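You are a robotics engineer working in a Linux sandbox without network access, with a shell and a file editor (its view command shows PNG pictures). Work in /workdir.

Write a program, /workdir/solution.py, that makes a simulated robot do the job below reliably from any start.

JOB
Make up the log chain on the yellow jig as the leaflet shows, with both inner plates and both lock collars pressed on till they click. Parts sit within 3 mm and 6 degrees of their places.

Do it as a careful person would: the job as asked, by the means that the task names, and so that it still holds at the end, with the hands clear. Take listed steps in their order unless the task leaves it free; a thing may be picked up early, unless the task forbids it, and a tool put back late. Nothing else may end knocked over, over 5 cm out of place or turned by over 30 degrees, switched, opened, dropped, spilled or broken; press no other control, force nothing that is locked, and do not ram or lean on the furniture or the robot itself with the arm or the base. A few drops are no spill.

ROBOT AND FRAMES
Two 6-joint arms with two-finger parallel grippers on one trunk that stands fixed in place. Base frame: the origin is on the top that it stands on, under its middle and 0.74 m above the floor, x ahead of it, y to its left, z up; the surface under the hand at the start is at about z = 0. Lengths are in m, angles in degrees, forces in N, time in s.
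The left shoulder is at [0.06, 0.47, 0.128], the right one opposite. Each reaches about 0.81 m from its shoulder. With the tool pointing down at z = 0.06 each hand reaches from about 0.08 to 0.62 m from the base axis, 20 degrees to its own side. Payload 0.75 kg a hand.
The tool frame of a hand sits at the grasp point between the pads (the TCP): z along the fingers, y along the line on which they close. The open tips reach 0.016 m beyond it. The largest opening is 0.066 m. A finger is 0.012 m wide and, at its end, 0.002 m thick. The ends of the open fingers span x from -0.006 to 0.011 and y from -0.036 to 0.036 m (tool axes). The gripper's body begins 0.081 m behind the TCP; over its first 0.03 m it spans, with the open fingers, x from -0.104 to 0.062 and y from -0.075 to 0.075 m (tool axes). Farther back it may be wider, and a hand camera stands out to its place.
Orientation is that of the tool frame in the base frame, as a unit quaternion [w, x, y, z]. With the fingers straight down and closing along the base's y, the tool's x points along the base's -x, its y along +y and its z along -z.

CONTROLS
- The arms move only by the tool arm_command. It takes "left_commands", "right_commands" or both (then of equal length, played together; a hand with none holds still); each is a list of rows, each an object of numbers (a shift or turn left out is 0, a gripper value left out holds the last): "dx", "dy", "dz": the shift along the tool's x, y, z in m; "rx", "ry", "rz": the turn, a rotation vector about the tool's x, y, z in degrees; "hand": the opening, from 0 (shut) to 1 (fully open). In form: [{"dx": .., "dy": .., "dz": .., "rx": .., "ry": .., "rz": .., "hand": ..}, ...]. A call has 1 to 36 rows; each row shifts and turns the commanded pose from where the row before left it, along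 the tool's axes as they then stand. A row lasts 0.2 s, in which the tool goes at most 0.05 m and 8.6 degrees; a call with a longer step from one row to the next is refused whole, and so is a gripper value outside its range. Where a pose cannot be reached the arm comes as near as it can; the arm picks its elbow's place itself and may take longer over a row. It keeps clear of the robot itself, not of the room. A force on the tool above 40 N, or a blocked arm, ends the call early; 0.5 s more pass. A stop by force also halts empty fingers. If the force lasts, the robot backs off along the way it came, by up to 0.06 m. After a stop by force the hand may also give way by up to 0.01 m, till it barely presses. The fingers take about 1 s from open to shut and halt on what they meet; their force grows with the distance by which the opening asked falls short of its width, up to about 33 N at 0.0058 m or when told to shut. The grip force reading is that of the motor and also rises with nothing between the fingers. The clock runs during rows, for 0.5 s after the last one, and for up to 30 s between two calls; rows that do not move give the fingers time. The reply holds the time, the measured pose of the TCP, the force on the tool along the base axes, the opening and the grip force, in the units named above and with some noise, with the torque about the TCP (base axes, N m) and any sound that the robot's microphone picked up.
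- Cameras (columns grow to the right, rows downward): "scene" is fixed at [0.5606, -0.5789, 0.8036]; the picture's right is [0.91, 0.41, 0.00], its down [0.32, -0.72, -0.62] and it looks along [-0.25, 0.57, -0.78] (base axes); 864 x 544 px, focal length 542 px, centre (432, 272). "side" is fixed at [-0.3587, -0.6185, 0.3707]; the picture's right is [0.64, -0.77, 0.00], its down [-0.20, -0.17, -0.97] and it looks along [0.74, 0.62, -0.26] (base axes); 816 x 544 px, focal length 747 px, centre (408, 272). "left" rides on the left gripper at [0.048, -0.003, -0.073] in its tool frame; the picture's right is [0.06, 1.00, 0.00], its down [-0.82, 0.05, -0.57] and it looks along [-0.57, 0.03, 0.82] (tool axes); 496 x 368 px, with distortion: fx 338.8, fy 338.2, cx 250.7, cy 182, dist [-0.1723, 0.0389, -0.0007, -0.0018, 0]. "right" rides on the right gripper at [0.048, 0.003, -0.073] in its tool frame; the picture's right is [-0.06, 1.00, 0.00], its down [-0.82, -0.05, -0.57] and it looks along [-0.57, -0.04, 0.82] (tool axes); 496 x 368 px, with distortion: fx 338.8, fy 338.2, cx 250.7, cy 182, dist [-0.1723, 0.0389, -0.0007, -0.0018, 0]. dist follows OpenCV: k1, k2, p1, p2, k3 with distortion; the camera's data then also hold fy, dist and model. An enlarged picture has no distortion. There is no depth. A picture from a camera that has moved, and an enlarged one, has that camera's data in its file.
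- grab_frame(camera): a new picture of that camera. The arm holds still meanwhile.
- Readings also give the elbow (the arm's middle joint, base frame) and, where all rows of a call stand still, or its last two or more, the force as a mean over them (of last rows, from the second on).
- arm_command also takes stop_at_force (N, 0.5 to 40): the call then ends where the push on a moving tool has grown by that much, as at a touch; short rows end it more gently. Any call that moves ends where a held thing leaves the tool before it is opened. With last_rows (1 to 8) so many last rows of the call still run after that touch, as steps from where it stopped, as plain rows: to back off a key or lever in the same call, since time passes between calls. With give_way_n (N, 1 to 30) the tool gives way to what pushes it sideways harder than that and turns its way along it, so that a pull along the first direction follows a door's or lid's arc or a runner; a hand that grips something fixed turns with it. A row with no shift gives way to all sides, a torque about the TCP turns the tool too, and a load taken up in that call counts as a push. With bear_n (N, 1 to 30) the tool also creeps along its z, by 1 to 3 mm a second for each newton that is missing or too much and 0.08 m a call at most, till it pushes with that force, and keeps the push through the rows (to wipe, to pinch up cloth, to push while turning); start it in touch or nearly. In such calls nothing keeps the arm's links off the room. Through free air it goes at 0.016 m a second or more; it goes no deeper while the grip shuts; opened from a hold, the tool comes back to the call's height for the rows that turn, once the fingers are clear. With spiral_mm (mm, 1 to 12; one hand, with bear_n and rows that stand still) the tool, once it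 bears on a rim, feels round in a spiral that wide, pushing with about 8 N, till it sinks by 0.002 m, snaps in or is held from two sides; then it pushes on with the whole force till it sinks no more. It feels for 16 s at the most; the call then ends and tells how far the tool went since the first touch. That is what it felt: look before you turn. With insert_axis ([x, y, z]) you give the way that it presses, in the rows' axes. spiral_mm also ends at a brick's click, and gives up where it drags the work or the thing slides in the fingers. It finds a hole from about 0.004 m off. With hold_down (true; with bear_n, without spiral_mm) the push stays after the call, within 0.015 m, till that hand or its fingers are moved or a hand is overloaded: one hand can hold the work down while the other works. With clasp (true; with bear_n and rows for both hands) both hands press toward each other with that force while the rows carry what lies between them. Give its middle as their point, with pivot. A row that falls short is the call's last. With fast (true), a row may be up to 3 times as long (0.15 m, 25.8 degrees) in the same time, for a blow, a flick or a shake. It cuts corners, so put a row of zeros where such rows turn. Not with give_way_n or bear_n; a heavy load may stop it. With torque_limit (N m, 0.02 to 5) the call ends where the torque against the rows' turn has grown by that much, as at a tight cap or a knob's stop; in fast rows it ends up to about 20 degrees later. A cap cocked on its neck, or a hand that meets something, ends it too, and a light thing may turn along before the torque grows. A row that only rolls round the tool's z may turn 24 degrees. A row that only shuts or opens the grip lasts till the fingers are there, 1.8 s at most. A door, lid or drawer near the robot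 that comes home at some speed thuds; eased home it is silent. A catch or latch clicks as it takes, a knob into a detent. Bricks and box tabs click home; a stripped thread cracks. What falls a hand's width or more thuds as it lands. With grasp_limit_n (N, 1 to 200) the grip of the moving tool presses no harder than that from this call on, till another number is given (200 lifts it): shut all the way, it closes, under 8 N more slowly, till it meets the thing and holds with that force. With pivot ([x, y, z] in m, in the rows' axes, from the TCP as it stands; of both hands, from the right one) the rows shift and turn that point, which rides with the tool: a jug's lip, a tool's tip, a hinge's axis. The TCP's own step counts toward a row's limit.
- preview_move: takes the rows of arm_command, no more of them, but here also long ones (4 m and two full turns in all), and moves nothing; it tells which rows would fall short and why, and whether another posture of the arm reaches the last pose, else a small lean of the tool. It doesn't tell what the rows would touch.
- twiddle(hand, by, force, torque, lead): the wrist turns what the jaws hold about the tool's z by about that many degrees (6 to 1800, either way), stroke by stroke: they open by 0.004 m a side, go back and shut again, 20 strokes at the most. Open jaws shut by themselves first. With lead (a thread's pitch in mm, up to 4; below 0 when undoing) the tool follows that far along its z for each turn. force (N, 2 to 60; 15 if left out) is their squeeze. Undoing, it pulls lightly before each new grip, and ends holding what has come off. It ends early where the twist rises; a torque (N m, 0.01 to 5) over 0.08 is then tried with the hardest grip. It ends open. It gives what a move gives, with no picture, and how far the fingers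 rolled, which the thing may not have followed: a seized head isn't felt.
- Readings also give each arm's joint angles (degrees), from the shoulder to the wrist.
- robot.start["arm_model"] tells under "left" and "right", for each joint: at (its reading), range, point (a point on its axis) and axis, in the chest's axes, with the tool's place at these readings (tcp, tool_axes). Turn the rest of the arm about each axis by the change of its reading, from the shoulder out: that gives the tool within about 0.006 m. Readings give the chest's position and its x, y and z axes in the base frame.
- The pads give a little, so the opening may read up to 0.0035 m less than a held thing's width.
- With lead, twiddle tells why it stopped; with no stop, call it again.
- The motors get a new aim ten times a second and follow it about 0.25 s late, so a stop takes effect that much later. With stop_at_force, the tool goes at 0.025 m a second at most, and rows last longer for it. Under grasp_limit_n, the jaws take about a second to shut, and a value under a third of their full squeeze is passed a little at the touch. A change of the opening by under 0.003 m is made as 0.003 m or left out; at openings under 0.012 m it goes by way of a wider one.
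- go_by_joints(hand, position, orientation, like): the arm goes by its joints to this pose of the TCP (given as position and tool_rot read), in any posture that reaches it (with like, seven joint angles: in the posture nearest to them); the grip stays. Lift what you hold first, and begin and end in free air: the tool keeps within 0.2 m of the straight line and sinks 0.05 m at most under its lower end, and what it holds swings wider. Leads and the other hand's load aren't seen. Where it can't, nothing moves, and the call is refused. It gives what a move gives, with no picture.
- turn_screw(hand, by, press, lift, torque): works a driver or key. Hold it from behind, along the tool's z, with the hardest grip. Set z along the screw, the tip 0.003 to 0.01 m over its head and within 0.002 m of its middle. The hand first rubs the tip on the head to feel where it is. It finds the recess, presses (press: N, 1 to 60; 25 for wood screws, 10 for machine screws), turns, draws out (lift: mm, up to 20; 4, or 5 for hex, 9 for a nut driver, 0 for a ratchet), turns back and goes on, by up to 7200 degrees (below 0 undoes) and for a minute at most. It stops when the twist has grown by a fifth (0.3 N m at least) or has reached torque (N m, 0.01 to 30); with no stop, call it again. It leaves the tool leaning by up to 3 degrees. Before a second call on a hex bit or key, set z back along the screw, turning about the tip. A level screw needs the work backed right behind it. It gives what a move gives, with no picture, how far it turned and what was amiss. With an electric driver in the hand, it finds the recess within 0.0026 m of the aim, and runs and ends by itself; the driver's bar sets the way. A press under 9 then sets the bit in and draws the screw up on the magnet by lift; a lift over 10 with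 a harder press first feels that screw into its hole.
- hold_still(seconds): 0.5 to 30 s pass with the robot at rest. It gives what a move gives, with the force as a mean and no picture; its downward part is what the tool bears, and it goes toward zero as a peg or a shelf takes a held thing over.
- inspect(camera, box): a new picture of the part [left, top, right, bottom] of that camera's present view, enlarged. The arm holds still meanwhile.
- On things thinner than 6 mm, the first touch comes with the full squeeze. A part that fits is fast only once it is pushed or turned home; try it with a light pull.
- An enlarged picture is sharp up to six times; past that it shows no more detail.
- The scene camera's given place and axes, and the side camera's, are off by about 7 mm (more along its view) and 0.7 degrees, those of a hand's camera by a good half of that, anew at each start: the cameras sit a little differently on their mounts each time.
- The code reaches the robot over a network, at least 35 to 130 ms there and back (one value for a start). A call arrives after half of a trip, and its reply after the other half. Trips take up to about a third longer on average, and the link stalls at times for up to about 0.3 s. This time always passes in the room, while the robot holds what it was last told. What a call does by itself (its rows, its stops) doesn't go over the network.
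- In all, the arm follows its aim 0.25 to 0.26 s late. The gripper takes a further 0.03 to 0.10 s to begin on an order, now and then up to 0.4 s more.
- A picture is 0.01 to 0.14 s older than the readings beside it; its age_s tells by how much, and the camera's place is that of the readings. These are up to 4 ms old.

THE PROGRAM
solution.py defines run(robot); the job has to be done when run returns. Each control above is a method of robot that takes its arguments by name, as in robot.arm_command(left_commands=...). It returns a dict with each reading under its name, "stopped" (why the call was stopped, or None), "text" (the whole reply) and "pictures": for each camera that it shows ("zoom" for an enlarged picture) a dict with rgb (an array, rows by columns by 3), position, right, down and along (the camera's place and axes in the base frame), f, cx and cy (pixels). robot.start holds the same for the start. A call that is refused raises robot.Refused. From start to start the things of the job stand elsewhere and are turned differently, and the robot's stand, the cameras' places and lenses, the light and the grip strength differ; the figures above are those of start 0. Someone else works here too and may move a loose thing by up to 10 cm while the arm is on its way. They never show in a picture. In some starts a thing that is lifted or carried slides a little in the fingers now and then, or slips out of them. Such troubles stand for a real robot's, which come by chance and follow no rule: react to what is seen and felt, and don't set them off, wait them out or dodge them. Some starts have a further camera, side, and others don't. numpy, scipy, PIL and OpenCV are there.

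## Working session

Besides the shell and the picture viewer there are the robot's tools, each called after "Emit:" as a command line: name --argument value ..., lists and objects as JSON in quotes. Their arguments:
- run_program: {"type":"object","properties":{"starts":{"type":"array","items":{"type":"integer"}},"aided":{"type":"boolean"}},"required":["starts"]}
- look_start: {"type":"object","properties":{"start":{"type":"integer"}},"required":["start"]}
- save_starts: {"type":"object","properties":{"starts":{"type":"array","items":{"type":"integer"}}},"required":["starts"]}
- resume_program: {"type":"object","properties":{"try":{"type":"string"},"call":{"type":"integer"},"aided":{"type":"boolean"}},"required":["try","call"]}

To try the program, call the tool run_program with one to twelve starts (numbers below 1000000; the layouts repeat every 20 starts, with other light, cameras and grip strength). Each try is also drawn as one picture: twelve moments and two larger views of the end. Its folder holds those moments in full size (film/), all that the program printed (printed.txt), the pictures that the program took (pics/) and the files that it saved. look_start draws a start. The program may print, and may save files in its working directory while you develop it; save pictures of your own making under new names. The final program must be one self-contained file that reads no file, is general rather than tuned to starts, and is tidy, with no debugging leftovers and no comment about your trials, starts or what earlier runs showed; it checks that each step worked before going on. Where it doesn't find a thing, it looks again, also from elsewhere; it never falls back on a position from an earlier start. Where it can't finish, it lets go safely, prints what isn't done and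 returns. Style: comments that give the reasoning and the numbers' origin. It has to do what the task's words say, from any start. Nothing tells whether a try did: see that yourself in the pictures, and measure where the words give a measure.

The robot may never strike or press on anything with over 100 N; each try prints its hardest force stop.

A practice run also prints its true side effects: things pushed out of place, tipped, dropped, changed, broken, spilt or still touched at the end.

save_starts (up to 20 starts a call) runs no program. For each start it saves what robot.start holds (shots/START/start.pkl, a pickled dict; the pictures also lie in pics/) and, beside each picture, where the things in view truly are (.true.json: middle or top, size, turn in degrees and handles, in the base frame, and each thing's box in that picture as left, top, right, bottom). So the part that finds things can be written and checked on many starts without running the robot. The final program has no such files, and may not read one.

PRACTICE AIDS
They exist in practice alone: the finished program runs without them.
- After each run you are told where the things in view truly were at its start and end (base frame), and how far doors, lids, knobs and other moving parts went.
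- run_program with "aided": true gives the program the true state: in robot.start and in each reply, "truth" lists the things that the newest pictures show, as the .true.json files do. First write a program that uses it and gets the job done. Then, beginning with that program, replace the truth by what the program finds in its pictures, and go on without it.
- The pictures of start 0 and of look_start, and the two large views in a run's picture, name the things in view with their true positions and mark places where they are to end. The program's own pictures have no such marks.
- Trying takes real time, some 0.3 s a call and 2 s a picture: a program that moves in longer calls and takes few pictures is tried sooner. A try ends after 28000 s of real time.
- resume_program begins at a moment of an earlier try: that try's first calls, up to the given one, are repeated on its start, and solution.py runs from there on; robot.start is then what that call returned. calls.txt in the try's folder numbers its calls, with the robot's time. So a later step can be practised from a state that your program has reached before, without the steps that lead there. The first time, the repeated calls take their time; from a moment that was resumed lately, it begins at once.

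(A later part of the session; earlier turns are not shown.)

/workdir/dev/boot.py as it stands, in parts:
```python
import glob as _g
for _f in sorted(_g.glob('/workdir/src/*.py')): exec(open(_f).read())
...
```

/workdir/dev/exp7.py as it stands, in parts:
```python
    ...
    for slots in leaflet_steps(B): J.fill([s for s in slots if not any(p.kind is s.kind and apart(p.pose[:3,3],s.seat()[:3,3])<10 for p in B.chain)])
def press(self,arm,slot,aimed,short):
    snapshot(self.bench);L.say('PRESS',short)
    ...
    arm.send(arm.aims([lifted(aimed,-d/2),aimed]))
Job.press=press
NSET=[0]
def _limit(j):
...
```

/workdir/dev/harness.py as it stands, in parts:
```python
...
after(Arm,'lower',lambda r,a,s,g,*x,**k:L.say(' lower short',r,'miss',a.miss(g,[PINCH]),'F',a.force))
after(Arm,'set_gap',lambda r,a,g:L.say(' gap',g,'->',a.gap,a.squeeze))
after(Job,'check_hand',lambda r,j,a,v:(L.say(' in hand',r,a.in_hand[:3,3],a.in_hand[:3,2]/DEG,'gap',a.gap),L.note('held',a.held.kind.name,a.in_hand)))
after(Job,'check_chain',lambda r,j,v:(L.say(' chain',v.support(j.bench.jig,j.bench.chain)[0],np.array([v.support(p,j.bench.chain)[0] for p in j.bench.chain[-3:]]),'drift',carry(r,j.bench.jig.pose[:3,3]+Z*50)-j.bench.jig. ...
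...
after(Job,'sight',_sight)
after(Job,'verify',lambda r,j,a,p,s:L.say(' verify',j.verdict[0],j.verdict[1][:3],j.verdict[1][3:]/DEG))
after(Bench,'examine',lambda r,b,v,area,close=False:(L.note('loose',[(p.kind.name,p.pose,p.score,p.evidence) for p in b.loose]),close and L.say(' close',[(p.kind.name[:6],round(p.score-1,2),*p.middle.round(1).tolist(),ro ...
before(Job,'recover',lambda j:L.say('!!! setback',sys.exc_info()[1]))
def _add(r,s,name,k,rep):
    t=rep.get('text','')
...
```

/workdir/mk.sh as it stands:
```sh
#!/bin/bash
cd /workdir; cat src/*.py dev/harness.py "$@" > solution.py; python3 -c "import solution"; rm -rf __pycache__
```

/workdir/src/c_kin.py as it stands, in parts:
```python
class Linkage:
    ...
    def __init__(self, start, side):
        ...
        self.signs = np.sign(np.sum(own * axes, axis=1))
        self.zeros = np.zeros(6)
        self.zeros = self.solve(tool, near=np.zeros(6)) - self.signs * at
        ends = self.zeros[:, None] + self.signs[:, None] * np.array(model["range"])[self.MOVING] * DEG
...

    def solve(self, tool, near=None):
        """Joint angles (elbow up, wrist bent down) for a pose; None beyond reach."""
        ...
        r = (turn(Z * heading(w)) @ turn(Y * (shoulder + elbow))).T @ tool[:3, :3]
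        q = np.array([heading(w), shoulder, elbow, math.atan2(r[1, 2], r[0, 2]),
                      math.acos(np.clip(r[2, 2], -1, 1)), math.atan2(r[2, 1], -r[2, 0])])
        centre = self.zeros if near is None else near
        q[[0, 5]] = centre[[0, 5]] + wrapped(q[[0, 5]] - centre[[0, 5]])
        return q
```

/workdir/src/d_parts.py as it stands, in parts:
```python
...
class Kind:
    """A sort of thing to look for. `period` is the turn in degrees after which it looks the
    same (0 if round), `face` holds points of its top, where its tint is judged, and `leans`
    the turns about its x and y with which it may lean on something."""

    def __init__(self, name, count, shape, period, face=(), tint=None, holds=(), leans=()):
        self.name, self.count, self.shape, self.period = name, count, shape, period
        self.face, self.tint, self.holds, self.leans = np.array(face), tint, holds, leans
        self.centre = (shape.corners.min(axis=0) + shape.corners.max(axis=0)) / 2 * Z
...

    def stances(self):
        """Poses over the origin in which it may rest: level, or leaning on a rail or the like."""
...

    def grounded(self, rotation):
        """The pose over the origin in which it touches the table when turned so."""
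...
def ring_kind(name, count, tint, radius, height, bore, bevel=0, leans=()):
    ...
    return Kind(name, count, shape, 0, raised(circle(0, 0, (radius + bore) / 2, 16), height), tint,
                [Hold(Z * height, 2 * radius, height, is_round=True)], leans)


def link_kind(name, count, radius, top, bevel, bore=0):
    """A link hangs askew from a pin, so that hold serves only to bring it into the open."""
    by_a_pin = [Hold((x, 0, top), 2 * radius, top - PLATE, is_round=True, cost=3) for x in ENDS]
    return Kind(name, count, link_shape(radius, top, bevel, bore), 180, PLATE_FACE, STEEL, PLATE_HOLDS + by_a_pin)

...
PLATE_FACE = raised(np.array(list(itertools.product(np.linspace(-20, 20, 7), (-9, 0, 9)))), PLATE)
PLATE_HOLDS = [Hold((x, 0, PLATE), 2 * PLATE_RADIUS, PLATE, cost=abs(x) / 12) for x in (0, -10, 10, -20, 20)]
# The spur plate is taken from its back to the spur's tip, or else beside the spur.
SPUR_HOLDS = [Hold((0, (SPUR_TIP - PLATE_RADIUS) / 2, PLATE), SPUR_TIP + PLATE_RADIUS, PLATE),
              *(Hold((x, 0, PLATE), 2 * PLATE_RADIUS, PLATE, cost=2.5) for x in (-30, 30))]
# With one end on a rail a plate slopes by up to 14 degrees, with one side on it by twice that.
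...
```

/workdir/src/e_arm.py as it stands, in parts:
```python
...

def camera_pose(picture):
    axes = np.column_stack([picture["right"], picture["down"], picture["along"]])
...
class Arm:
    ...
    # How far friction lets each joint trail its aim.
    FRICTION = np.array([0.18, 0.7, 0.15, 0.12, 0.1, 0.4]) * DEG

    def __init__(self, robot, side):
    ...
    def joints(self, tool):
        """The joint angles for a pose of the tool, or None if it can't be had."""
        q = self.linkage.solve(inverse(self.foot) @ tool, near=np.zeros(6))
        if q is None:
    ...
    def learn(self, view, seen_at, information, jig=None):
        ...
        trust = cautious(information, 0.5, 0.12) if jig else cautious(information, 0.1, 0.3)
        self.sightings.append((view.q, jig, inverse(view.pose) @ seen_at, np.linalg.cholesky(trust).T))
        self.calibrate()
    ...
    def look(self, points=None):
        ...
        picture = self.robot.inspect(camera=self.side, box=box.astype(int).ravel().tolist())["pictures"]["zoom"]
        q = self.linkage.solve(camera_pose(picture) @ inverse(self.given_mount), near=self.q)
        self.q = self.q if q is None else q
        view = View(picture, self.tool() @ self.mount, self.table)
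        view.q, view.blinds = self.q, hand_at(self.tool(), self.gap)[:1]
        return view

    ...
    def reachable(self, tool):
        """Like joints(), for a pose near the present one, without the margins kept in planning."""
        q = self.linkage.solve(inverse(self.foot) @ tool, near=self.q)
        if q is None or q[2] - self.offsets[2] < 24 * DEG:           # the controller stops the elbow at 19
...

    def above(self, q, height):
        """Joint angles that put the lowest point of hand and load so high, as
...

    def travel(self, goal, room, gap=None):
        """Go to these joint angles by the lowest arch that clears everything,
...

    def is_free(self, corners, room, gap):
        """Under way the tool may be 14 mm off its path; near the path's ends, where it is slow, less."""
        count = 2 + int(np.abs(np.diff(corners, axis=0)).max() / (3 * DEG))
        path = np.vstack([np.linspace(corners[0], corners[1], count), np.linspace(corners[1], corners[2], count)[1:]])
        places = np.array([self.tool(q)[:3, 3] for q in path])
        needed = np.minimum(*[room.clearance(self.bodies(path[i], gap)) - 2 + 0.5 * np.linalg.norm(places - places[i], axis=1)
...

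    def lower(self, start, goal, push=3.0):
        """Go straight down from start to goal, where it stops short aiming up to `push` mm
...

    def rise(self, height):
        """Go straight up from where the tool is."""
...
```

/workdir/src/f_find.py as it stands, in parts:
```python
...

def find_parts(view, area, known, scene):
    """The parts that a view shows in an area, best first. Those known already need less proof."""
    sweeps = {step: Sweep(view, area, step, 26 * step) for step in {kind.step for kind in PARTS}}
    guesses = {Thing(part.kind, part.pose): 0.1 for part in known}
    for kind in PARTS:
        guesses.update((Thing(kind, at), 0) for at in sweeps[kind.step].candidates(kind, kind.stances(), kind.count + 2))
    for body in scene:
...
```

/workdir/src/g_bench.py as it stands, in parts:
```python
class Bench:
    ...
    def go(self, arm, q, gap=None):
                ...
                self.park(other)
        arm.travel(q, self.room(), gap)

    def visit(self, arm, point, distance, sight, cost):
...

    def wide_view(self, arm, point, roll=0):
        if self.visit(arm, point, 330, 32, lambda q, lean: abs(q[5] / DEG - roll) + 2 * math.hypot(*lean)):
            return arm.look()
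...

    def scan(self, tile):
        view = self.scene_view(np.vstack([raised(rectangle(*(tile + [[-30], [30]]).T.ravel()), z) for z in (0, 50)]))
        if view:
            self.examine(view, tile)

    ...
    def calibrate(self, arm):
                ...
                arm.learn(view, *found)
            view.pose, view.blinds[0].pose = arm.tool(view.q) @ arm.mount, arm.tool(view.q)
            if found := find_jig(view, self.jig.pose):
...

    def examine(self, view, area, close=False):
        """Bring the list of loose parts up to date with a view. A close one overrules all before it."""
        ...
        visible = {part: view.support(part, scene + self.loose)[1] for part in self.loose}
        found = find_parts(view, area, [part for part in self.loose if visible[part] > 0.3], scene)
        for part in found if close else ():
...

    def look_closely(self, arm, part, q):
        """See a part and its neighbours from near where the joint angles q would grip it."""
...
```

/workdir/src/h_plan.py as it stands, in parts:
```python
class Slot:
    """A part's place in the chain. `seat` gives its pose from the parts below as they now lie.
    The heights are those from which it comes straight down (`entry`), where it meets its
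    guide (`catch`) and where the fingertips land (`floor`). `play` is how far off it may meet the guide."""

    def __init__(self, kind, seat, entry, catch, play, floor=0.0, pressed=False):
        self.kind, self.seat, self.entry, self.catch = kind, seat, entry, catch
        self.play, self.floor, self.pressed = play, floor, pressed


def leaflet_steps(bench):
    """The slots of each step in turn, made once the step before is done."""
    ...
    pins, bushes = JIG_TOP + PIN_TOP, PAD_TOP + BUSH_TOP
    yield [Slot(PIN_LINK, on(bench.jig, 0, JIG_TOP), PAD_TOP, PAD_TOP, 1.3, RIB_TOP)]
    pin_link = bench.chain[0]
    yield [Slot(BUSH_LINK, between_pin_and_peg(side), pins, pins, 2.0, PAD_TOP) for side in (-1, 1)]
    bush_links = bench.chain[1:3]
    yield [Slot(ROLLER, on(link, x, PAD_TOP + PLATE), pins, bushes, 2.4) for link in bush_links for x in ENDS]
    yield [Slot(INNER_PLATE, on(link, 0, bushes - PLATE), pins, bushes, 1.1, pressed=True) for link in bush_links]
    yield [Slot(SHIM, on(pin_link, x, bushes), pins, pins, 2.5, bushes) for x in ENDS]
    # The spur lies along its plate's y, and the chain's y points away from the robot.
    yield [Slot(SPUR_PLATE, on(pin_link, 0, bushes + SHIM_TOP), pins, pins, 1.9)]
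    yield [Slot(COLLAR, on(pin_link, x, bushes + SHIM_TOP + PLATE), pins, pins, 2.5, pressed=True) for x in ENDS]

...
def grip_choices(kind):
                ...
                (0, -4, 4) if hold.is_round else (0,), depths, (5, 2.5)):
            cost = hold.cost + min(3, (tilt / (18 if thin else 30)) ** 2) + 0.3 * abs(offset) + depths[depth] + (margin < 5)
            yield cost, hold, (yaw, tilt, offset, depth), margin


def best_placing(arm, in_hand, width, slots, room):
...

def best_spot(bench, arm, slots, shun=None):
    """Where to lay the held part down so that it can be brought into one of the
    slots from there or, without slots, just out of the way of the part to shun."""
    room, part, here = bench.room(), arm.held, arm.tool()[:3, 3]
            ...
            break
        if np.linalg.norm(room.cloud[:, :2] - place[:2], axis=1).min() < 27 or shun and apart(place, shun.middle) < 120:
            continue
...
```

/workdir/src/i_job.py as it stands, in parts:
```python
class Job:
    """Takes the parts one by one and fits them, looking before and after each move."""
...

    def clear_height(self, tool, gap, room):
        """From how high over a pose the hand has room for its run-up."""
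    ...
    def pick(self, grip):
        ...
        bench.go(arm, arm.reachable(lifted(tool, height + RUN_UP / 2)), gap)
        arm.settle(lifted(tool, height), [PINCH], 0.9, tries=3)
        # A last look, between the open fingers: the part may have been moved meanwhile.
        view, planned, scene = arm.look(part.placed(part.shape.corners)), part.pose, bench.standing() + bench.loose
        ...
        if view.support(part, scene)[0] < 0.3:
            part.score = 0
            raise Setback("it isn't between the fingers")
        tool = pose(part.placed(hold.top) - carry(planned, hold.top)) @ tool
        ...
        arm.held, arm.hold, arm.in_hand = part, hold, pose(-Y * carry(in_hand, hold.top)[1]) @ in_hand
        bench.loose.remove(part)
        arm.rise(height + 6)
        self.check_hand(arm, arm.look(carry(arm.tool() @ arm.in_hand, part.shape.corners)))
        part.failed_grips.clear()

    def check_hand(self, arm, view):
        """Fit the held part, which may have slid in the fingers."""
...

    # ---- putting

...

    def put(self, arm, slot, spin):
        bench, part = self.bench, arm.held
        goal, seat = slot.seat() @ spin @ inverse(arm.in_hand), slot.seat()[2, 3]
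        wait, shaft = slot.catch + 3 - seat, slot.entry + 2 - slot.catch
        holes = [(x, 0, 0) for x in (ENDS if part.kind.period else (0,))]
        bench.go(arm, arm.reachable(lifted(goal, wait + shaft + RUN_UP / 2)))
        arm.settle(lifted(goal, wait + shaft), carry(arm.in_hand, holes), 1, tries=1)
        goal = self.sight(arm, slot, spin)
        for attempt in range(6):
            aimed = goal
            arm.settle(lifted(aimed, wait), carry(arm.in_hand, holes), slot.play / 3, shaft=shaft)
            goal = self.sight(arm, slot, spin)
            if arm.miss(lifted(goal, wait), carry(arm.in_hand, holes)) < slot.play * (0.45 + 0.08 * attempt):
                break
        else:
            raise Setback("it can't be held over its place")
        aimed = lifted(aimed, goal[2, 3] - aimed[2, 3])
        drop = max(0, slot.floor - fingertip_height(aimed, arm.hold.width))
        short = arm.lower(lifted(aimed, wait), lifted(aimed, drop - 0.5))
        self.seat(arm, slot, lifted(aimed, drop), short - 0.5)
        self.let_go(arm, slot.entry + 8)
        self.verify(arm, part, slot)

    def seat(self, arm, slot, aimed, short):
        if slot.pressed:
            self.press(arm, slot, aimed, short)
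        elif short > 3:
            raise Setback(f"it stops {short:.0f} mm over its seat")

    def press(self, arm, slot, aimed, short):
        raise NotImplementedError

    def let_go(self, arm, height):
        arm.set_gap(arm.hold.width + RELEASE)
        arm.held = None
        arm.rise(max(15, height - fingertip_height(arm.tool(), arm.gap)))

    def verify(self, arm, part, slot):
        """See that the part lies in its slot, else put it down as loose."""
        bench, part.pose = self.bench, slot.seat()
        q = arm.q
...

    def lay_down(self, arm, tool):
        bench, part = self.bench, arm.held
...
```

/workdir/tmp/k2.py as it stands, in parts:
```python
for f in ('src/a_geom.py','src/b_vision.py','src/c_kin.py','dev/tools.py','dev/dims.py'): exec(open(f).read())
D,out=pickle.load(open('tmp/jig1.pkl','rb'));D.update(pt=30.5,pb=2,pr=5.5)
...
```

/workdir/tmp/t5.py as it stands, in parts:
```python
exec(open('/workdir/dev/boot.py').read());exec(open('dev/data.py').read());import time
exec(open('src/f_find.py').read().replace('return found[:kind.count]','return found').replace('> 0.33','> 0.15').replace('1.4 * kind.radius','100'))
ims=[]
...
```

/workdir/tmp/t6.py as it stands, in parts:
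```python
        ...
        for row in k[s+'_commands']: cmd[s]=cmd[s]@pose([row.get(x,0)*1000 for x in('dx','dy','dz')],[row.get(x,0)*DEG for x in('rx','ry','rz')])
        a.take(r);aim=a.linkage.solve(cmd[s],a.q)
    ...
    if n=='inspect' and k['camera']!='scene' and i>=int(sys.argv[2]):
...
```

```bash
cd /workdir && cut -c1-190 runs/016_start6/trace.txt | head -50; cut -c1-190 runs/016_start2/trace.txt; grep -n "1[0-9][0-9] " runs/016_start1/trace.txt | grep "in hand" | head -8;  OPENBLAS_NUM_THREADS=1 python3 tmp/t6.py runs/016_start6 86 100
```

```text
24 35s calibrated left 18 1.54
57 82s calibrated right 18 1.19
80 101s === advance pin link 1
80 101s grip 5.39 left [ 98. 107.  27.] lean 20 partlean 0 gap 41.60 tips 0.00 q [-74.  39.  85. -13.  70. -34.] cpu 0.44
82 154s  close [('pin li', 0.81, 98.5, 106.6, 28.5, 0)]
82 154s grip 5.60 left [ 99. 107.  28.] lean 20 partlean 0 gap 20.90 tips 45.00 q [-73.  19. 105. -19.  43.  63.] cpu 0.23
82 154s !!! setback there is no free way
82 154s === advance pin link 1
82 154s grip 5.60 left [ 99. 107.  28.] lean 20 partlean 0 gap 20.90 tips 45.00 q [-73.  19. 105. -19.  43.  63.] cpu 0.40
84 160s  close [('pin li', 0.83, 99.2, 108.0, 28.5, 0)]
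84 160s grip 5.15 left [ 99. 108.  28.] lean 10 partlean 0 gap 20.90 tips 45.00 q [-74.  26.  93. -10.  60. -80.] cpu 0.17
87 171s  settle 0.81
90 175s  settle 0.71
91 177s  lower short 0.32 miss 0.22 F [ 0.7 -0.4  2.2]
92 178s  gap 0 -> 10.10 33.1
94 180s  in hand 0.77 [20.51 23.69 65.04] [ 10.43  -0.02 -56.34] gap 10.10
94 180s placing (np.float64(0.54), array([299.,  40.,  12.]))
99 212s !!! setback a pose was out of reach
100 214s === advance pin link 1
100 214s placing (np.float64(0.54), array([299.,  40.,  12.]))
106 249s !!! setback a pose was out of reach
107 251s === advance pin link 1
107 251s placing (np.float64(0.54), array([299.,  40.,  12.]))
113 286s !!! setback a pose was out of reach
114 288s === advance pin link 1
114 288s placing (np.float64(0.54), array([299.,  40.,  12.]))
26 40s calibrated left 17 1.36
59 88s calibrated right 18 1.83
82 108s === advance pin link 1
82 108s grip 1.68 left [317. 195.  29.] lean 10 partlean 0 gap 41.60 tips 0.00 q [-49.  26. 104.  11.  51. -95.] cpu 0.06
84 160s  close [('pin li', 0.75, 317.8, 194.4, 28.5, 0)]
84 160s grip 1.52 left [318. 194.  29.] lean 10 partlean 0 gap 41.60 tips 0.00 q [-49.  26. 103.  11.  51. -95.] cpu 0.03
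86 165s  settle 0.84
87 165s !!! setback it isn't between the fingers
88 168s === advance pin link 1
88 168s grip 1.52 left [318. 195.  29.] lean 10 partlean 0 gap 41.60 tips -0.00 q [-49.  26. 103.  11.  51. -97.] cpu 0.04
90 169s  close []
90 169s !!! setback the pin link isn't where it was
90 169s === advance pin link 1
34:127 223s  in hand 0.73 [25.32 -8.6  65.46] [ 10.29   0.04 -56.36] gap 10.10
37:130 232s  in hand 0.61 [20.46 -7.3  65.47] [ 16.95   0.51 -54.73] gap 10.10
41:133 238s  in hand 0.79 [18.04 -7.32 67.26] [ 18.24  -0.34 -54.31] gap 10.10
45:138 250s  in hand 0.85 [15.54 -8.5  68.94] [ 19.79   0.23 -53.77] gap 10.10
49:142 259s  in hand 0.82 [15.63 -8.34 68.69] [ 19.84   0.07 -53.75] gap 10.10
63:161 284s  in hand 0.59 [ 4.45  0.01 16.64] [ -0.09  -0.35 -57.29] gap 31.20
66:164 290s  in hand 0.58 [ 4.51  0.04 16.57] [ -0.13  -0.32 -57.29] gap 31.20
70:166 293s  in hand 0.58 [ 4.53  0.04 16.58] [ -0.17  -0.27 -57.29] gap 31.20
86 8 pos [143.3  76.4  82.2] q [-73.86  24.38  90.64  -9.28  64.41 -81.15] lag-sag [-0.26  0.49  0.71 -0.12 -0.14 -0.04] [ 0.3 -0.4  2.1]
87 8 pos [142.4  79.7  81.4] q [-73.88  23.94  91.44  -9.25  64.17 -81.04] lag-sag [-0.33  0.71  0.47 -0.18  0.05  0.02] [ 0.1 -0.1  3.2]
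88    look [ 0.36 -0.44 -0.15] [ 0.04  0.08 -0.09 -0.02 -0.02  0.04]
89 8 pos [142.   77.5  80.1] q [-74.07  24.42  91.    -9.14  64.16 -81.15] lag-sag [-0.32  0.56  0.58 -0.29  0.02 -0.05] [0.6 0.4 2.8]
90 8 pos [141.6  76.6  80.5] q [-74.02  24.61  90.68  -9.43  64.46 -81.25] lag-sag [-0.4   0.44  0.81 -0.11 -0.16  0.04] [ 0.4 -1.5  1.3]
91 8 pos [141.2  77.6  56.6] q [-74.05  26.51  92.98  -9.77  60.34 -80.77] lag-sag [-0.37  0.56  0.65 -0.17 -0.12  0.46] [ 0.7 -0.4  2.2]
92 2 pos [140.9  77.8  55.8] q [-74.06  26.5   93.17  -9.84  60.1  -80.55] lag-sag [-0.36  0.57  0.46 -0.1   0.12  0.24] [ 1.5 -1.4  4.9]
93 6 pos [139.9  81.1  81.7] q [-74.09  24.21  91.01  -9.34  65.37 -81.23] lag-sag [-0.11 -1.06 -0.24 -0.15  0.01 -0.29] [-0.1 -0.3 -5.1]
94    look [ 0.49 -0.12  0.04] [ 0.06  0.02 -0.04  0.   -0.01  0.07]
95 36 pos [225.   67.3 117.7] q [-67.35  24.95  82.29  -0.78  67.15  59.17] lag-sag [ 0.36  0.31 -0.27 -0.15 -0.22  0.62] [-3.1  5.6 -2.4]
96 36 pos [296.5  61.2 118.1] q [-61.97  28.6   77.46   5.44  63.26 119.57] lag-sag [ 0.24  0.31  0.06 -0.31 -0.21 -0.06] [-0.3  1.7 -1.7]
97 36 pos [299.7  60.2 110.5] q [-61.71  29.1   78.31   5.63  61.28 -39.05] lag-sag [-0.01  0.52  0.6  -0.43 -0.31 -0.4 ] [ 2.3 -2.2  0.1]
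98 36 pos [298.1  60.6 100.9] q [ -61.56   29.39   79.78    4.92   59.37 -173.14] lag-sag [ -0.15   0.91   0.47   0.36  -0.43 -19.98] [-0.1 -0.2 -0.1]
```

```bash
cd /workdir && cat > dev/ed.py <<'EOF'
def sub(path,old,new):
    path='/workdir/'+path;s=open(path).read(); assert s.count(old)==1,(path,old,s.count(old)); open(path,'w').write(s.replace(old,new))
def cut(path,a,b,new):
    path='/workdir/'+path;s=open(path).read(); assert s.count(a)==1,(a,s.count(a));i=s.index(a);j=s.index(b,i) if b else len(s); open(path,'w').write(s[:i]+new+s[j:])
EOF
python3 - <<'EOF'
exec(open('/workdir/dev/ed.py').read())
p='src/e_arm.py'
sub(p,'''        q = self.linkage.solve(camera_pose(picture) @ inverse(self.given_mount), near=self.q)
        self.q = self.q if q is None else q
        view = View(picture, self.tool() @ self.mount, self.table)
        view.q, view.blinds = self.q, hand_at(self.tool(), self.gap)[:1]
''','''        view = View(picture, self.tool() @ self.mount, self.table)
        view.blinds = hand_at(self.tool(), self.gap)[:1]
''')
sub(p,"self.sightings.append((view.q, jig,","self.sightings.append((self.q, jig,")
sub(p,'''    FRICTION = np.array([0.18, 0.7, 0.15, 0.12, 0.1, 0.4]) * DEG
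''','''    FRICTION = np.array([0.25, 0.65, 0.35, 0.12, 0.15, 0.35]) * DEG
    # N mm for each radian that a joint is kept off its aim, from the readings when pressing on the table.
    STIFFNESS = np.array([3, 4.2, 2.9, 1.2, 1.2, 0.5]) * 1000 / DEG
''')
sub(p,"q = self.linkage.solve(inverse(self.foot) @ tool, near=np.zeros(6))","q = self.linkage.solve(inverse(self.foot) @ tool)")
sub(p,"q = self.linkage.solve(inverse(self.foot) @ tool, near=self.q)","q = self.linkage.solve(inverse(self.foot) @ tool)")
sub(p,'''"""Like joints(), for a pose near the present one, without the margins kept in planning."""''','''"""Like joints(), without the margins kept in planning."""''')
cut(p,"    def travel(self","    def is_free",'''    def travel(self, goal, room, gap=None, floor=20):
        """Go to these joint angles by the lowest arch that clears everything, if
        need be drawing the hand in or swinging it away from the trunk on the way."""
        least = min(lowest(self.bodies(q)) for q in (self.q, goal))
        widest = max(self.gap, gap or 0)
        detours = [np.array([swing * self.outward, -tuck, 1.2 * tuck, 0, -0.2 * tuck, 0]) * DEG
                   for tuck, swing in ((0, 0), (15, 0), (0, 15), (30, 0), (15, 30))]
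        for detour, height in itertools.product(detours, np.arange(max(least, floor), 300, 12)):
            ends = [self.above(q, height) for q in (self.q, goal)]
            # The wrist does its rolling in the middle, where there is the most room.
            middle = [np.r_[(np.mean(ends, axis=0) + detour)[:5], end[5]] for end in ends] if detour.any() else []
            if self.is_free([ends[0], *middle, ends[1]], room, widest):
                return self.glide([self.q, ends[0], *middle, ends[1], goal], gap)
        raise Setback("there is no free way")

''')
sub(p,'''        count = 2 + int(np.abs(np.diff(corners, axis=0)).max() / (3 * DEG))
        path = np.vstack([np.linspace(corners[0], corners[1], count), np.linspace(corners[1], corners[2], count)[1:]])
''','''        path = np.vstack([np.linspace(start, end, 2 + int(np.abs(end - start).max() / (2 * DEG)))
                          for start, end in zip(corners, corners[1:])])
''')
cut(p,"    def lower(self","    def rise",'''    def lower(self, start, goal):
        """Go straight down from start to goal. Where it stops short it aims up to 3 mm
        deeper, till the push stands out from the friction. Returns how short it has stayed."""
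        self.send(self.aims(lifted(goal, height) for height in eased(start[2, 3] - goal[2, 3], 0)))
        for deeper in (1, 2, 3):
            if self.short_of(goal) < 0.5 or self.force[2] > 8:
                break
            self.send(self.aims([lifted(goal, -deeper)]))
        return self.short_of(goal)

    def short_of(self, goal):
        return self.tool()[2, 3] - goal[2, 3]

    def pushing(self, point, force):
        """What to add to an aim for a straight downward push at a point of the tool frame.
        Just aiming lower would also bend the wrist and push sideways."""
        tool, points, axes = self.linkage.chain(self.q + self.offsets)
        return -np.cross(axes, carry(tool, point) - points)[:, 2] * force / self.STIFFNESS

    def wiggle(self, goal, radius, push=0):
        """Circle round a pose and come back to it, so that a bevel finds its hole.
        Friction swallows about 1.5 mm of the radius."""
        shares = np.r_[0.5, np.ones(10), 0.6, 0.3, 0]
        ring = (pose(turn(Z * 40 * DEG * i) @ X * radius * share) @ goal for i, share in enumerate(shares))
        self.send([aim - self.drag * (1, 0, 0, 1, 1, 1) + push for aim in self.aims(ring)])

''')
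p='src/c_kin.py'
sub(p,'''        self.zeros = np.zeros(6)
        self.zeros = self.solve(tool, near=np.zeros(6)) - self.signs * at''','''        self.zeros = self.solve(tool) - self.signs * at''')
sub(p,"def solve(self, tool, near=None):","def solve(self, tool):")
sub(p,'''        q = np.array([heading(w), shoulder, elbow, math.atan2(r[1, 2], r[0, 2]),
                      math.acos(np.clip(r[2, 2], -1, 1)), math.atan2(r[2, 1], -r[2, 0])])
        centre = self.zeros if near is None else near
        q[[0, 5]] = centre[[0, 5]] + wrapped(q[[0, 5]] - centre[[0, 5]])
        return q
''','''        return np.array([heading(w), shoulder, elbow, math.atan2(r[1, 2], r[0, 2]),
                         math.acos(np.clip(r[2, 2], -1, 1)), math.atan2(r[2, 1], -r[2, 0])])
''')
p='src/g_bench.py'
sub(p,"view.pose, view.blinds[0].pose = arm.tool(view.q) @ arm.mount, arm.tool(view.q)","view.pose, view.blinds[0].pose = arm.tool() @ arm.mount, arm.tool()")
sub(p,'''        arm.travel(q, self.room(), gap)
''','''        # Loose parts may have been moved, so the way leads over the tallest of them.
        arm.travel(q, self.room(), gap, max((part.shape.corners[:, 2].max() for part in self.loose), default=12) + 8)
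''')
p='src/d_parts.py'
cut(p,"def link_kind(","    return Kind(name, count, link_shape",'''def link_kind(name, count, radius, top, bevel, bore=0):
    """A link is taken by its plate or, where that is hemmed in, by one of its pins."""
    by_a_pin = [Hold((x, 0, top), 2 * radius, top - PLATE, is_round=True, cost=1.5) for x in ENDS]
''')
sub(p,"Hold((x, 0, PLATE), 2 * PLATE_RADIUS, PLATE, cost=abs(x) / 12) for x in (0, -10, 10, -20, 20)]","Hold((x, 0, PLATE), 2 * PLATE_RADIUS, PLATE) for x in (0, -10, 10, -20, 20)]")
sub(p,"2 * PLATE_RADIUS, PLATE, cost=2.5) for x in (-30, 30))]","2 * PLATE_RADIUS, PLATE) for x in (-30, 30))]")
p='src/h_plan.py'
sub(p,'''            cost = hold.cost + min(3, (tilt / (18 if thin else 30)) ** 2) + 0.3 * abs(offset) + depths[depth] + (margin < 5)
''','''            cost = hold.cost + min(3, (tilt / (18 if thin else 30)) ** 2) + 0.3 * abs(offset) + depths[depth] + (margin < 5)
            # A part whose weight hangs beside the line between the fingertips swings round it.
            cost += abs(hold.top @ turn(Z * yaw * DEG)[:, 0]) / 11
''')
cut(p,"class Slot:","def leaflet_steps",'''class Slot:
    """A part's place in the chain. `seat` gives its pose from the parts below as they now lie.
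    It comes straight down from the height `entry` and has to pass over a rim at each of
    `rims`, being at most `play` off. At the height `floor` the fingertips land."""

    def __init__(self, kind, seat, entry, rims, play, floor=0.0, pressed=False):
        self.kind, self.seat, self.entry, self.rims = kind, seat, entry, rims
        self.play, self.floor, self.pressed = play, floor, pressed


''')
sub(p,"PAD_TOP, PAD_TOP, 1.3, RIB_TOP)","PAD_TOP, [PAD_TOP], 1.3, RIB_TOP)")
sub(p,"pins, pins, 2.0, PAD_TOP)","pins, [pins, PEG_TOP], 2.0, PAD_TOP)")
sub(p,"pins, bushes, 2.4)","pins, [bushes], 2.4)")
sub(p,"pins, bushes, 1.1, pressed","pins, [bushes], 1.1, pressed")
sub(p,"pins, pins, 2.5, bushes)","pins, [pins], 2.5, bushes)")
sub(p,"pins, pins, 1.9)","pins, [pins], 1.9)")
sub(p,"pins, pins, 2.5, pressed","pins, [pins], 2.5, pressed")
p='src/i_job.py'
sub(p,"arm.settle(lifted(tool, height), [PINCH], 0.9, tries=3)\n        # A last","arm.settle(lifted(tool, height), [PINCH], 1.1, tries=3)\n        # A last")
sub(p,'''> 1.2:
            arm.settle(lifted(tool, height), [PINCH], 0.9, tries=3)''','''> 1.5:
            arm.settle(lifted(tool, height), [PINCH], 1.1, tries=3)''')
sub(p,'''            part.score = 0
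            raise Setback("it isn't between''','''            bench.loose.remove(part)
            raise Setback("it isn't between''')
sub(p,"self.check_hand(arm, arm.look(carry(arm.tool() @ arm.in_hand, part.shape.corners)))","self.check_hand(arm, arm.look(carry(arm.tool() @ arm.in_hand, part.shape.corners)), fresh=True)")
cut(p,"    def check_hand(","    # ---- putting",'''    def check_hand(self, arm, view, fresh=False):
        """Fit the held part, which may have slid or swung in the fingers. Over the chain other
        edges lie near its own, so after the first fit a new pose has to be clearly the better."""
        if arm.gap < arm.hold.width - 5:
            raise Setback("it slipped out of the fingers")
        tool, found = arm.tool(), arm.bodies()[-1]
        best = -1 if fresh else view.support(found, [])[0] + 0.04
        slides = [pose(shift) for shift in ((0, 0, 0), (2.5, 0, 0), (-2.5, 0, 0), (0, 0, 3), (5, 0, 0), (-5, 0, 0))]
        swings = [pose(PINCH, axis * angle * DEG) @ pose(-PINCH) for angle in (8, -8, 18, -18, 30, -30) for axis in (Y, X)]
        for change in slides + swings:
            held = Body(arm.held.shape, tool @ change @ arm.in_hand)
            fit([view], [held], {held: sureness(2, 3)}, reaches=(24, 12, 6, 4))
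            support = view.support(held, [])[0]
            if support > best + 0.05:
                best, found = support, held
            if best > 0.55:
                break
        arm.in_hand = inverse(tool) @ found.pose
        view.blinds.append(found)
        return best

''')
cut(p,"    def put(self","    def let_go",'''    def put(self, arm, slot, spin):
        bench, part = self.bench, arm.held
        goal, seat = slot.seat() @ spin @ inverse(arm.in_hand), slot.seat()[2, 3]
        wait, shaft = slot.rims[0] + 3 - seat, slot.entry + 2 - slot.rims[0]
        holes = [(x, 0, 0) for x in (ENDS if part.kind.period else (0,))]
        bench.go(arm, arm.reachable(lifted(goal, wait + shaft + RUN_UP / 2)))
        arm.settle(lifted(goal, wait + shaft), carry(arm.in_hand, holes), 1, tries=1)
        goal = self.sight(arm, slot, spin)
        for attempt in range(6):
            aimed = goal
            arm.settle(lifted(aimed, wait), carry(arm.in_hand, holes), slot.play / 3, shaft=shaft)
            goal = self.sight(arm, slot, spin)
            if arm.miss(lifted(goal, wait), carry(arm.in_hand, holes)) < slot.play * (0.45 + 0.1 * attempt):
                break
        else:
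            raise Setback("it can't be held over its place")
        aimed = lifted(aimed, goal[2, 3] - aimed[2, 3])
        drop = max(0, slot.floor - fingertip_height(aimed, arm.hold.width))
        # It is tried 6 mm past each rim before it goes on, so a snag is met with a few newtons only.
        stops = [wait, *(rim - 6 - seat for rim in slot.rims if rim - 6 - seat > drop + 2), drop]
        for start, end in zip(stops, stops[1:]):
            if slot.pressed and end == drop:
                self.press(arm, slot, lifted(aimed, start), aimed)
            else:
                self.work_down(arm, lifted(aimed, start), lifted(aimed, end))
        self.let_go(arm, slot.entry + 8)
        self.verify(arm, part, slot)

    def work_down(self, arm, start, goal):
        arm.lower(start, goal)
        for radius in (3, 4.5):
            if arm.short_of(goal) > 2.5:
                arm.wiggle(goal, radius)
        if arm.short_of(goal) > 2.5:
            raise Setback(f"it stops {arm.short_of(goal):.0f} mm short")

    def press(self, arm, slot, start, goal):
        raise NotImplementedError

''')
sub('dev/harness.py',"after(Job,'check_hand',lambda r,j,a,v:","after(Job,'check_hand',lambda r,j,a,v,**k:")
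sub('dev/harness.py',"after(Arm,'set_gap'","after(Arm,'wiggle',lambda r,a,g,*x,**k:L.say(' wiggle',x[0],'at',a.tool()[:3,3]-g[:3,3],'F',a.force))\nafter(Arm,'set_gap'")
cut('dev/exp7.py',"def press(","Job.press=",'''def press(self,arm,slot,start,goal):
    arm.lower(start,goal);snapshot(self.bench);L.say('PRESS',arm.short_of(goal))
    point=arm.in_hand[:3,3]
    if arm.short_of(goal)>2.5: arm.wiggle(goal,2.5)
    for F in range(4,37,4):
        if 'click' in arm.reply['text']: break
        arm.send([arm.aims([goal])[0]+arm.pushing(point,F)]);L.say('   push',F,'at',arm.tool()[:3,3]-goal[:3,3],turn_of(arm.tool()@inverse(goal))/DEG,'F',arm.force,'lag',(arm.aim-arm.q)/DEG)
    L.say([l for l in arm.reply['text'].split('\\n') if not l.startswith(('left','right','chest'))])
    arm.send([arm.aims([goal])[0]+arm.pushing(point,f) for f in (F/2,0)])
''')
EOF
sed -i 's/near=a.q//; s/,a.q)$/)/; s/a.linkage.solve(cmd\[s\],a.q)/a.linkage.solve(cmd[s])/' tmp/t6.py; grep -n "near=\|view.q" src/*.py; sed -n '/def fill/,/def pick/p' src/i_job.py | head -5
```

```text
    def fill(self, slots):
        setbacks = 0
        while slots:
            count = len(slots)
            try:
```

```bash
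cd /workdir && python3 - <<'EOF'
exec(open('/workdir/dev/ed.py').read())
p='src/d_parts.py'
cut(p,"    def stances(self):","    def grounded",'''    def stances(self, fallen=False):
        """Poses over the origin in which it may rest: level, or leaning on a rail or the like.
        One that has fallen may also lie on the jig, on the chain or on its side."""
        yaws = np.arange(0, self.period or 1, min(6, 120 * self.step / self.radius))
        heights = (0, JIG_TOP, 18, 32, 48, 56) if fallen else (0, RAIL_TOP) if self.leans else (0,)
        found = [pose(Z * z, Z * yaw * DEG) for yaw in yaws for z in heights]
        for lean, yaw in itertools.product(self.leans + self.sides * fallen, yaws if self.period else range(0, 360, 20)):
            at = self.grounded(turn(Z * yaw * DEG) @ turn(np.array([*lean, 0]) * DEG))
            found += [lifted(at, z) for z in ((0, JIG_TOP) if fallen else (0,))]
        return found

''')
sub(p,'''    same (0 if round), `face` holds points of its top, where its tint is judged, and `leans`
    the turns about its x and y with which it may lean on something."""''','''    same (0 if round), and `face` holds points of its top, where its tint is judged. `leans` and
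    `sides` are the turns about its x and y with which it may lean on something or lie toppled."""''')
sub(p,"holds=(), leans=()):\n        self.name","holds=(), leans=(), sides=()):\n        self.name")
sub(p,"self.face, self.tint, self.holds, self.leans = np.array(face), tint, holds, leans","self.face, self.tint, self.holds, self.leans, self.sides = np.array(face), tint, holds, leans, sides")
sub(p,"[Hold(Z * height, 2 * radius, height, is_round=True)], leans)","[Hold(Z * height, 2 * radius, height, is_round=True)], leans, () if leans else ((90, 0),))")
sub(p,"PLATE_FACE, STEEL, PLATE_HOLDS + by_a_pin)","PLATE_FACE, STEEL, PLATE_HOLDS + by_a_pin,\n                sides=((101, 0), (-101, 0)))")
p='src/f_find.py'
sub(p,"def find_parts(view, area, known, scene):","def find_parts(view, area, known, scene, fallen=None):")
sub(p,'''Those known already need less proof."""''','''Those known already need
    less proof, and the kind that has fallen is looked for in more stances."""''')
sub(p,"        guesses.update((Thing(kind, at), 0) for at in sweeps[kind.step].candidates(kind, kind.stances(), kind.count + 2))",
'''        found = sweeps[kind.step].candidates(kind, kind.stances(kind is fallen), kind.count + (6 if kind is fallen else 2))
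        guesses.update((Thing(kind, at), 0) for at in found)''')
p='src/g_bench.py'
sub(p,'''    def scan(self, tile):''','''    def scan(self, tile, fallen=None):''')
sub(p,"            self.examine(view, tile)","            self.examine(view, tile, fallen=fallen)")
sub(p,"def examine(self, view, area, close=False):","def examine(self, view, area, close=False, fallen=None):")
sub(p,"if visible[part] > 0.3], scene)","if visible[part] > 0.3], scene, fallen)")
cut(p,"    def look_closely(",None,'''    def close_view(self, arm, point, reach, q):
        """A picture of the square round a point, taken from near the joint angles q."""
        if not self.visit(arm, point, 190, 28, lambda other, lean: np.abs(other - q).sum() / DEG + math.hypot(*lean)):
            raise Setback("there is no place to look from")
        return arm.look(box_round(point, reach))

    def look_closely(self, arm, part, q):
        """See a part and its neighbours from near where the joint angles q would grip it."""
        view = self.close_view(arm, part.middle, part.kind.radius + 40, q)
        for fixture in self.fixtures:
            if fixture.distance([part.middle], 80) < 80:
                fit([view], self.standing(), {fixture: level_sureness(1.5, 0.3)}, [fixture], (10, 5))
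        part.score = min(part.score, 0.99)
        self.examine(view, box_round(part.middle, part.kind.radius + 40)[[0, 3], :2], close=True)
        if part in self.loose and part.score < 1:
            self.loose.remove(part)
        if part not in self.loose:
            raise Setback("it isn't where it was")

    def search(self, kind, near):
        """Look for a missing part: where it was last, then with the fixed camera, then everywhere."""
        def look(arm, point, roll, distance=330):
            if view := self.wide_view(arm, point, roll, distance):
                self.examine(view, view.footprint(self.area), fallen=kind)

        def scan(tile):
            for arm in self.arms:
                self.park(arm)
            self.scan(tile, kind)

        arms = sorted(self.arms, key=lambda arm: apart(arm.linkage.shoulder, near))
        near = near * (1, 1, 0)
        looks = [(look, arms[0], near, roll, 260) for roll in (0, 90, -90)]
        looks += [(scan, tile) for tile in sorted(self.tiles(), key=lambda tile: apart(tile.mean(axis=0), near))]
        looks += [(look, arm, point, roll) for roll in (60, -60) for arm in arms
                  for point in sorted(self.outlooks(arm), key=lambda point: apart(point, near))]
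        missing = self.missing(kind)
        for action, *where in looks:
            action(*where)
            if self.missing(kind) < missing:
                return
        raise Lost(f"no {kind.name} is to be seen")

''')
sub(p,'''    def wide_view(self, arm, point, roll=0):
        if self.visit(arm, point, 330, 32,''','''    def wide_view(self, arm, point, roll=0, distance=330):
        if self.visit(arm, point, distance, 32,''')
sub('src/e_arm.py','''def camera_pose(''','''class Lost(Setback):
    """A part is nowhere to be seen."""


def camera_pose(''')
p='src/i_job.py'
cut(p,"    def fill(self","    def clear_height",'''    def fill(self, slots):
        patience, shaken = PATIENCE, False
        while slots:
            count = len(slots)
            try:
                if shaken:
                    shaken = False
                    self.recover()
                self.advance(slots)
            except Setback as trouble:
                print(f"{slots[0].kind.name}: {trouble}")
                patience, shaken = patience - (5 if isinstance(trouble, Lost) else 1), True
                if patience <= 0:
                    raise
            if len(slots) < count:
                patience = PATIENCE

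    def advance(self, slots):
        """Bring one part into its slot, or to where it can be taken better."""
        arm = next((arm for arm in self.bench.arms if arm.held), None) or self.fetch(slots)
        if arm.held.kind is not slots[0].kind:
            return self.lay_down(arm, best_spot(self.bench, arm, [], self.bench.parts(slots[0].kind)))
        placing = best_placing(arm, arm.in_hand, arm.hold.width, slots, self.bench.room())
        if placing and placing.cost < RELAY + 1 + arm.held.relays:
            self.put(arm, placing.slot, placing.spin)
            slots.remove(placing.slot)
        else:
            self.lay_down(arm, best_spot(self.bench, arm, slots))

    def recover(self):
        """Note what has been dropped, and bring the hand up over the chain's pins."""
        for arm in self.bench.arms:
            if arm.has_dropped():
                self.last_seen[arm.held.kind], arm.held = arm.tool()[:3, 3], None
                arm.set_gap(arm.hold.width + RELEASE)
            if not arm.parked and lowest(arm.bodies()) < OVER_PINS:
                arm.rise(OVER_PINS - lowest(arm.bodies()))

    # ---- taking

    def fetch(self, slots):
        """Take up a part for one of the slots or, if they are hemmed in, one that is in the way."""
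        bench, kind = self.bench, slots[0].kind
        while bench.missing(kind):
            bench.search(kind, self.last_seen.get(kind, bench.jig.pose[:3, 3]))
        parts = [part for part in bench.parts(kind) if self.on_the_jig(part)] or bench.parts(kind)
        grip = best_grip(bench, bench.arms, parts, slots)
        if not grip:
            grip, slots = self.grip_on_blocker(parts, slots), []
        arm, part = grip.arm, grip.part
        self.last_seen[part.kind] = part.middle
        bench.look_closely(arm, part, arm.joints(grip.tool))
        grip = best_grip(bench, [arm], [part], slots)
        if not grip:
            raise Setback("no grip is free after all")
        self.pick(grip)
        return arm

    def on_the_jig(self, part):
        return part.middle[2] > JIG_TOP and self.bench.jig.distance([part.middle * (1, 1, 0)], 5) < 5

    def grip_on_blocker(self, parts, slots):
        """The best grip on a part without which one of these could be taken."""
        bench, grips = self.bench, []
        for other, part in itertools.product(bench.loose, parts):
            if other is not part and apart(other.middle, part.middle) < 150 and best_grip(bench, bench.arms, [part], slots, but=[other]):
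                grips.append(best_grip(bench, bench.arms, [other], []))
        if any(grips):
            return min(filter(None, grips), key=lambda grip: grip.cost)
        # Perhaps it, or something beside it, doesn't lie as it seemed to from afar.
        arm = min(bench.arms, key=lambda arm: strain(arm, parts[0].middle))
        bench.look_closely(arm, parts[0], arm.q)
        raise Setback("no grip is free")

''')
sub(p,'''class Job:''','''PATIENCE = 12                            # setbacks in a row before the job is given up
OVER_PINS = JIG_TOP + PIN_TOP + 8


class Job:''')
sub(p,'''        bench.loose.remove(part)
        arm.rise(height + 6)
''','''        bench.loose.remove(part)
        arm.rise(max(height + 6, OVER_PINS - lowest([part]) if self.on_the_jig(part) else 0))
''')
sub(p,'''        if arm.gap < arm.hold.width - 5:
            raise Setback("it slipped out''','''        if arm.has_dropped():
            raise Setback("it slipped out''')
sub('src/e_arm.py','''    def above(self, q, height):''','''    def has_dropped(self):
        """The pads give by up to 3.5 mm; if the fingers have shut farther, they have lost their hold."""
        return self.held is not None and self.gap < self.hold.width - 5

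    def above(self, q, height):''')
sub(p,'''    def put(self, arm, slot, spin):
        bench, part = self.bench, arm.held
        goal, seat''','''    def put(self, arm, slot, spin):
        part = arm.held
        try:
            self.insert(arm, slot, spin)
        except Setback:
            # What slips out of the fingers over its place may well have fallen into it.
            if not arm.has_dropped() or apart(arm.bodies()[-1].pose[:3, 3], slot.seat()[:3, 3]) > 15:
                raise
            self.recover()
            self.verify(arm, part, slot, not slot.pressed)
        else:
            self.let_go(arm, slot.entry + 8)
            self.verify(arm, part, slot, True)

    def insert(self, arm, slot, spin):
        bench, part = self.bench, arm.held
        goal, seat''')
sub(p,'''lifted(aimed, end))
        self.let_go(arm, slot.entry + 8)
        self.verify(arm, part, slot)
''','''lifted(aimed, end))
''')
cut(p,"    def verify(self","    def lay_down",'''    def verify(self, arm, part, slot, may_be_home):
        """See that the part lies in its slot. If it doesn't, it is a loose part again."""
        bench = self.bench
        self.last_seen[part.kind] = slot.seat()[:3, 3]
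        part.pose = slot.seat()
        bench.loose.append(part)
        view = bench.close_view(arm, part.middle, part.kind.radius + 35, arm.q)
        view.blinds.append(part)
        self.check_chain(view)
        view.blinds.pop()
        best, found = 0.35, None
        for height in (0, 5, 10, 18, 26):
            part.pose = lifted(slot.seat(), height)
            fit([view], bench.standing(), {part: sureness([1, 1, 2], [3, 3, 2])}, [part], (12, 6, 4))
            if (rating := part.rating(view, bench.standing())) > best + 0.05:
                best, found = rating, part.pose
        self.verdict = best, six(inverse(slot.seat()) @ (part.pose if found is None else found))
        if found is None:
            bench.loose.remove(part)
            raise Setback("it isn't in its place")
        part.pose = found
        # One picture tells the height to about 2 mm; what has caught on a rim lies 4 mm high or more.
        off = np.abs(six(inverse(slot.seat()) @ found))
        if not may_be_home or np.any(off > (3, 3, 3, 5 * DEG, 5 * DEG, 6 * DEG if part.kind.period else math.inf)):
            raise Setback("it hasn't gone home")
        part.pose = levelled(found, slot.seat()[2, 3], view.eye)
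        bench.loose.remove(part)
        bench.chain.append(part)

''')
p='src/h_plan.py'
sub(p,"def best_spot(bench, arm, slots, shun=None):","def best_spot(bench, arm, slots, shun=()):")
sub(p,"just out of the way of the part to shun.","just out of the way of the parts to shun.")
sub(p,"or shun and apart(place, shun.middle) < 120:","or any(apart(place, other.middle) < 120 for other in shun):")
sub('dev/harness.py',"after(Job,'verify',lambda r,j,a,p,s:L.say(' verify',j.verdict[0],j.verdict[1][:3],j.verdict[1][3:]/DEG))","""Job.verdict=property(None,lambda j,v:L.say(' verify',v[0],v[1][:3],v[1][3:]/DEG))
after(Bench,'search',lambda r,b,k,n:L.say('found',[(p.middle.round(),round(lean_of(p.pose)/DEG),round(p.score,2)) for p in b.parts(k)]))
def print(*a,**k):
    import builtins
    builtins.print(*a,**k)
    if 'file' not in k and 'L' in globals(): L.say('!!!',*a)""")
sub('dev/harness.py',"before(Job,'recover',lambda j:L.say('!!! setback',sys.exc_info()[1]))\n","")
sub('dev/harness.py',"lambda r,b,v,area,close=False:","lambda r,b,v,area,close=False,**k:")
cut('dev/exp7.py',"NSET=[0]",None,"PATIENCE=5\n")
EOF
./mk.sh dev/exp7.py
```

```text
(no output)
```

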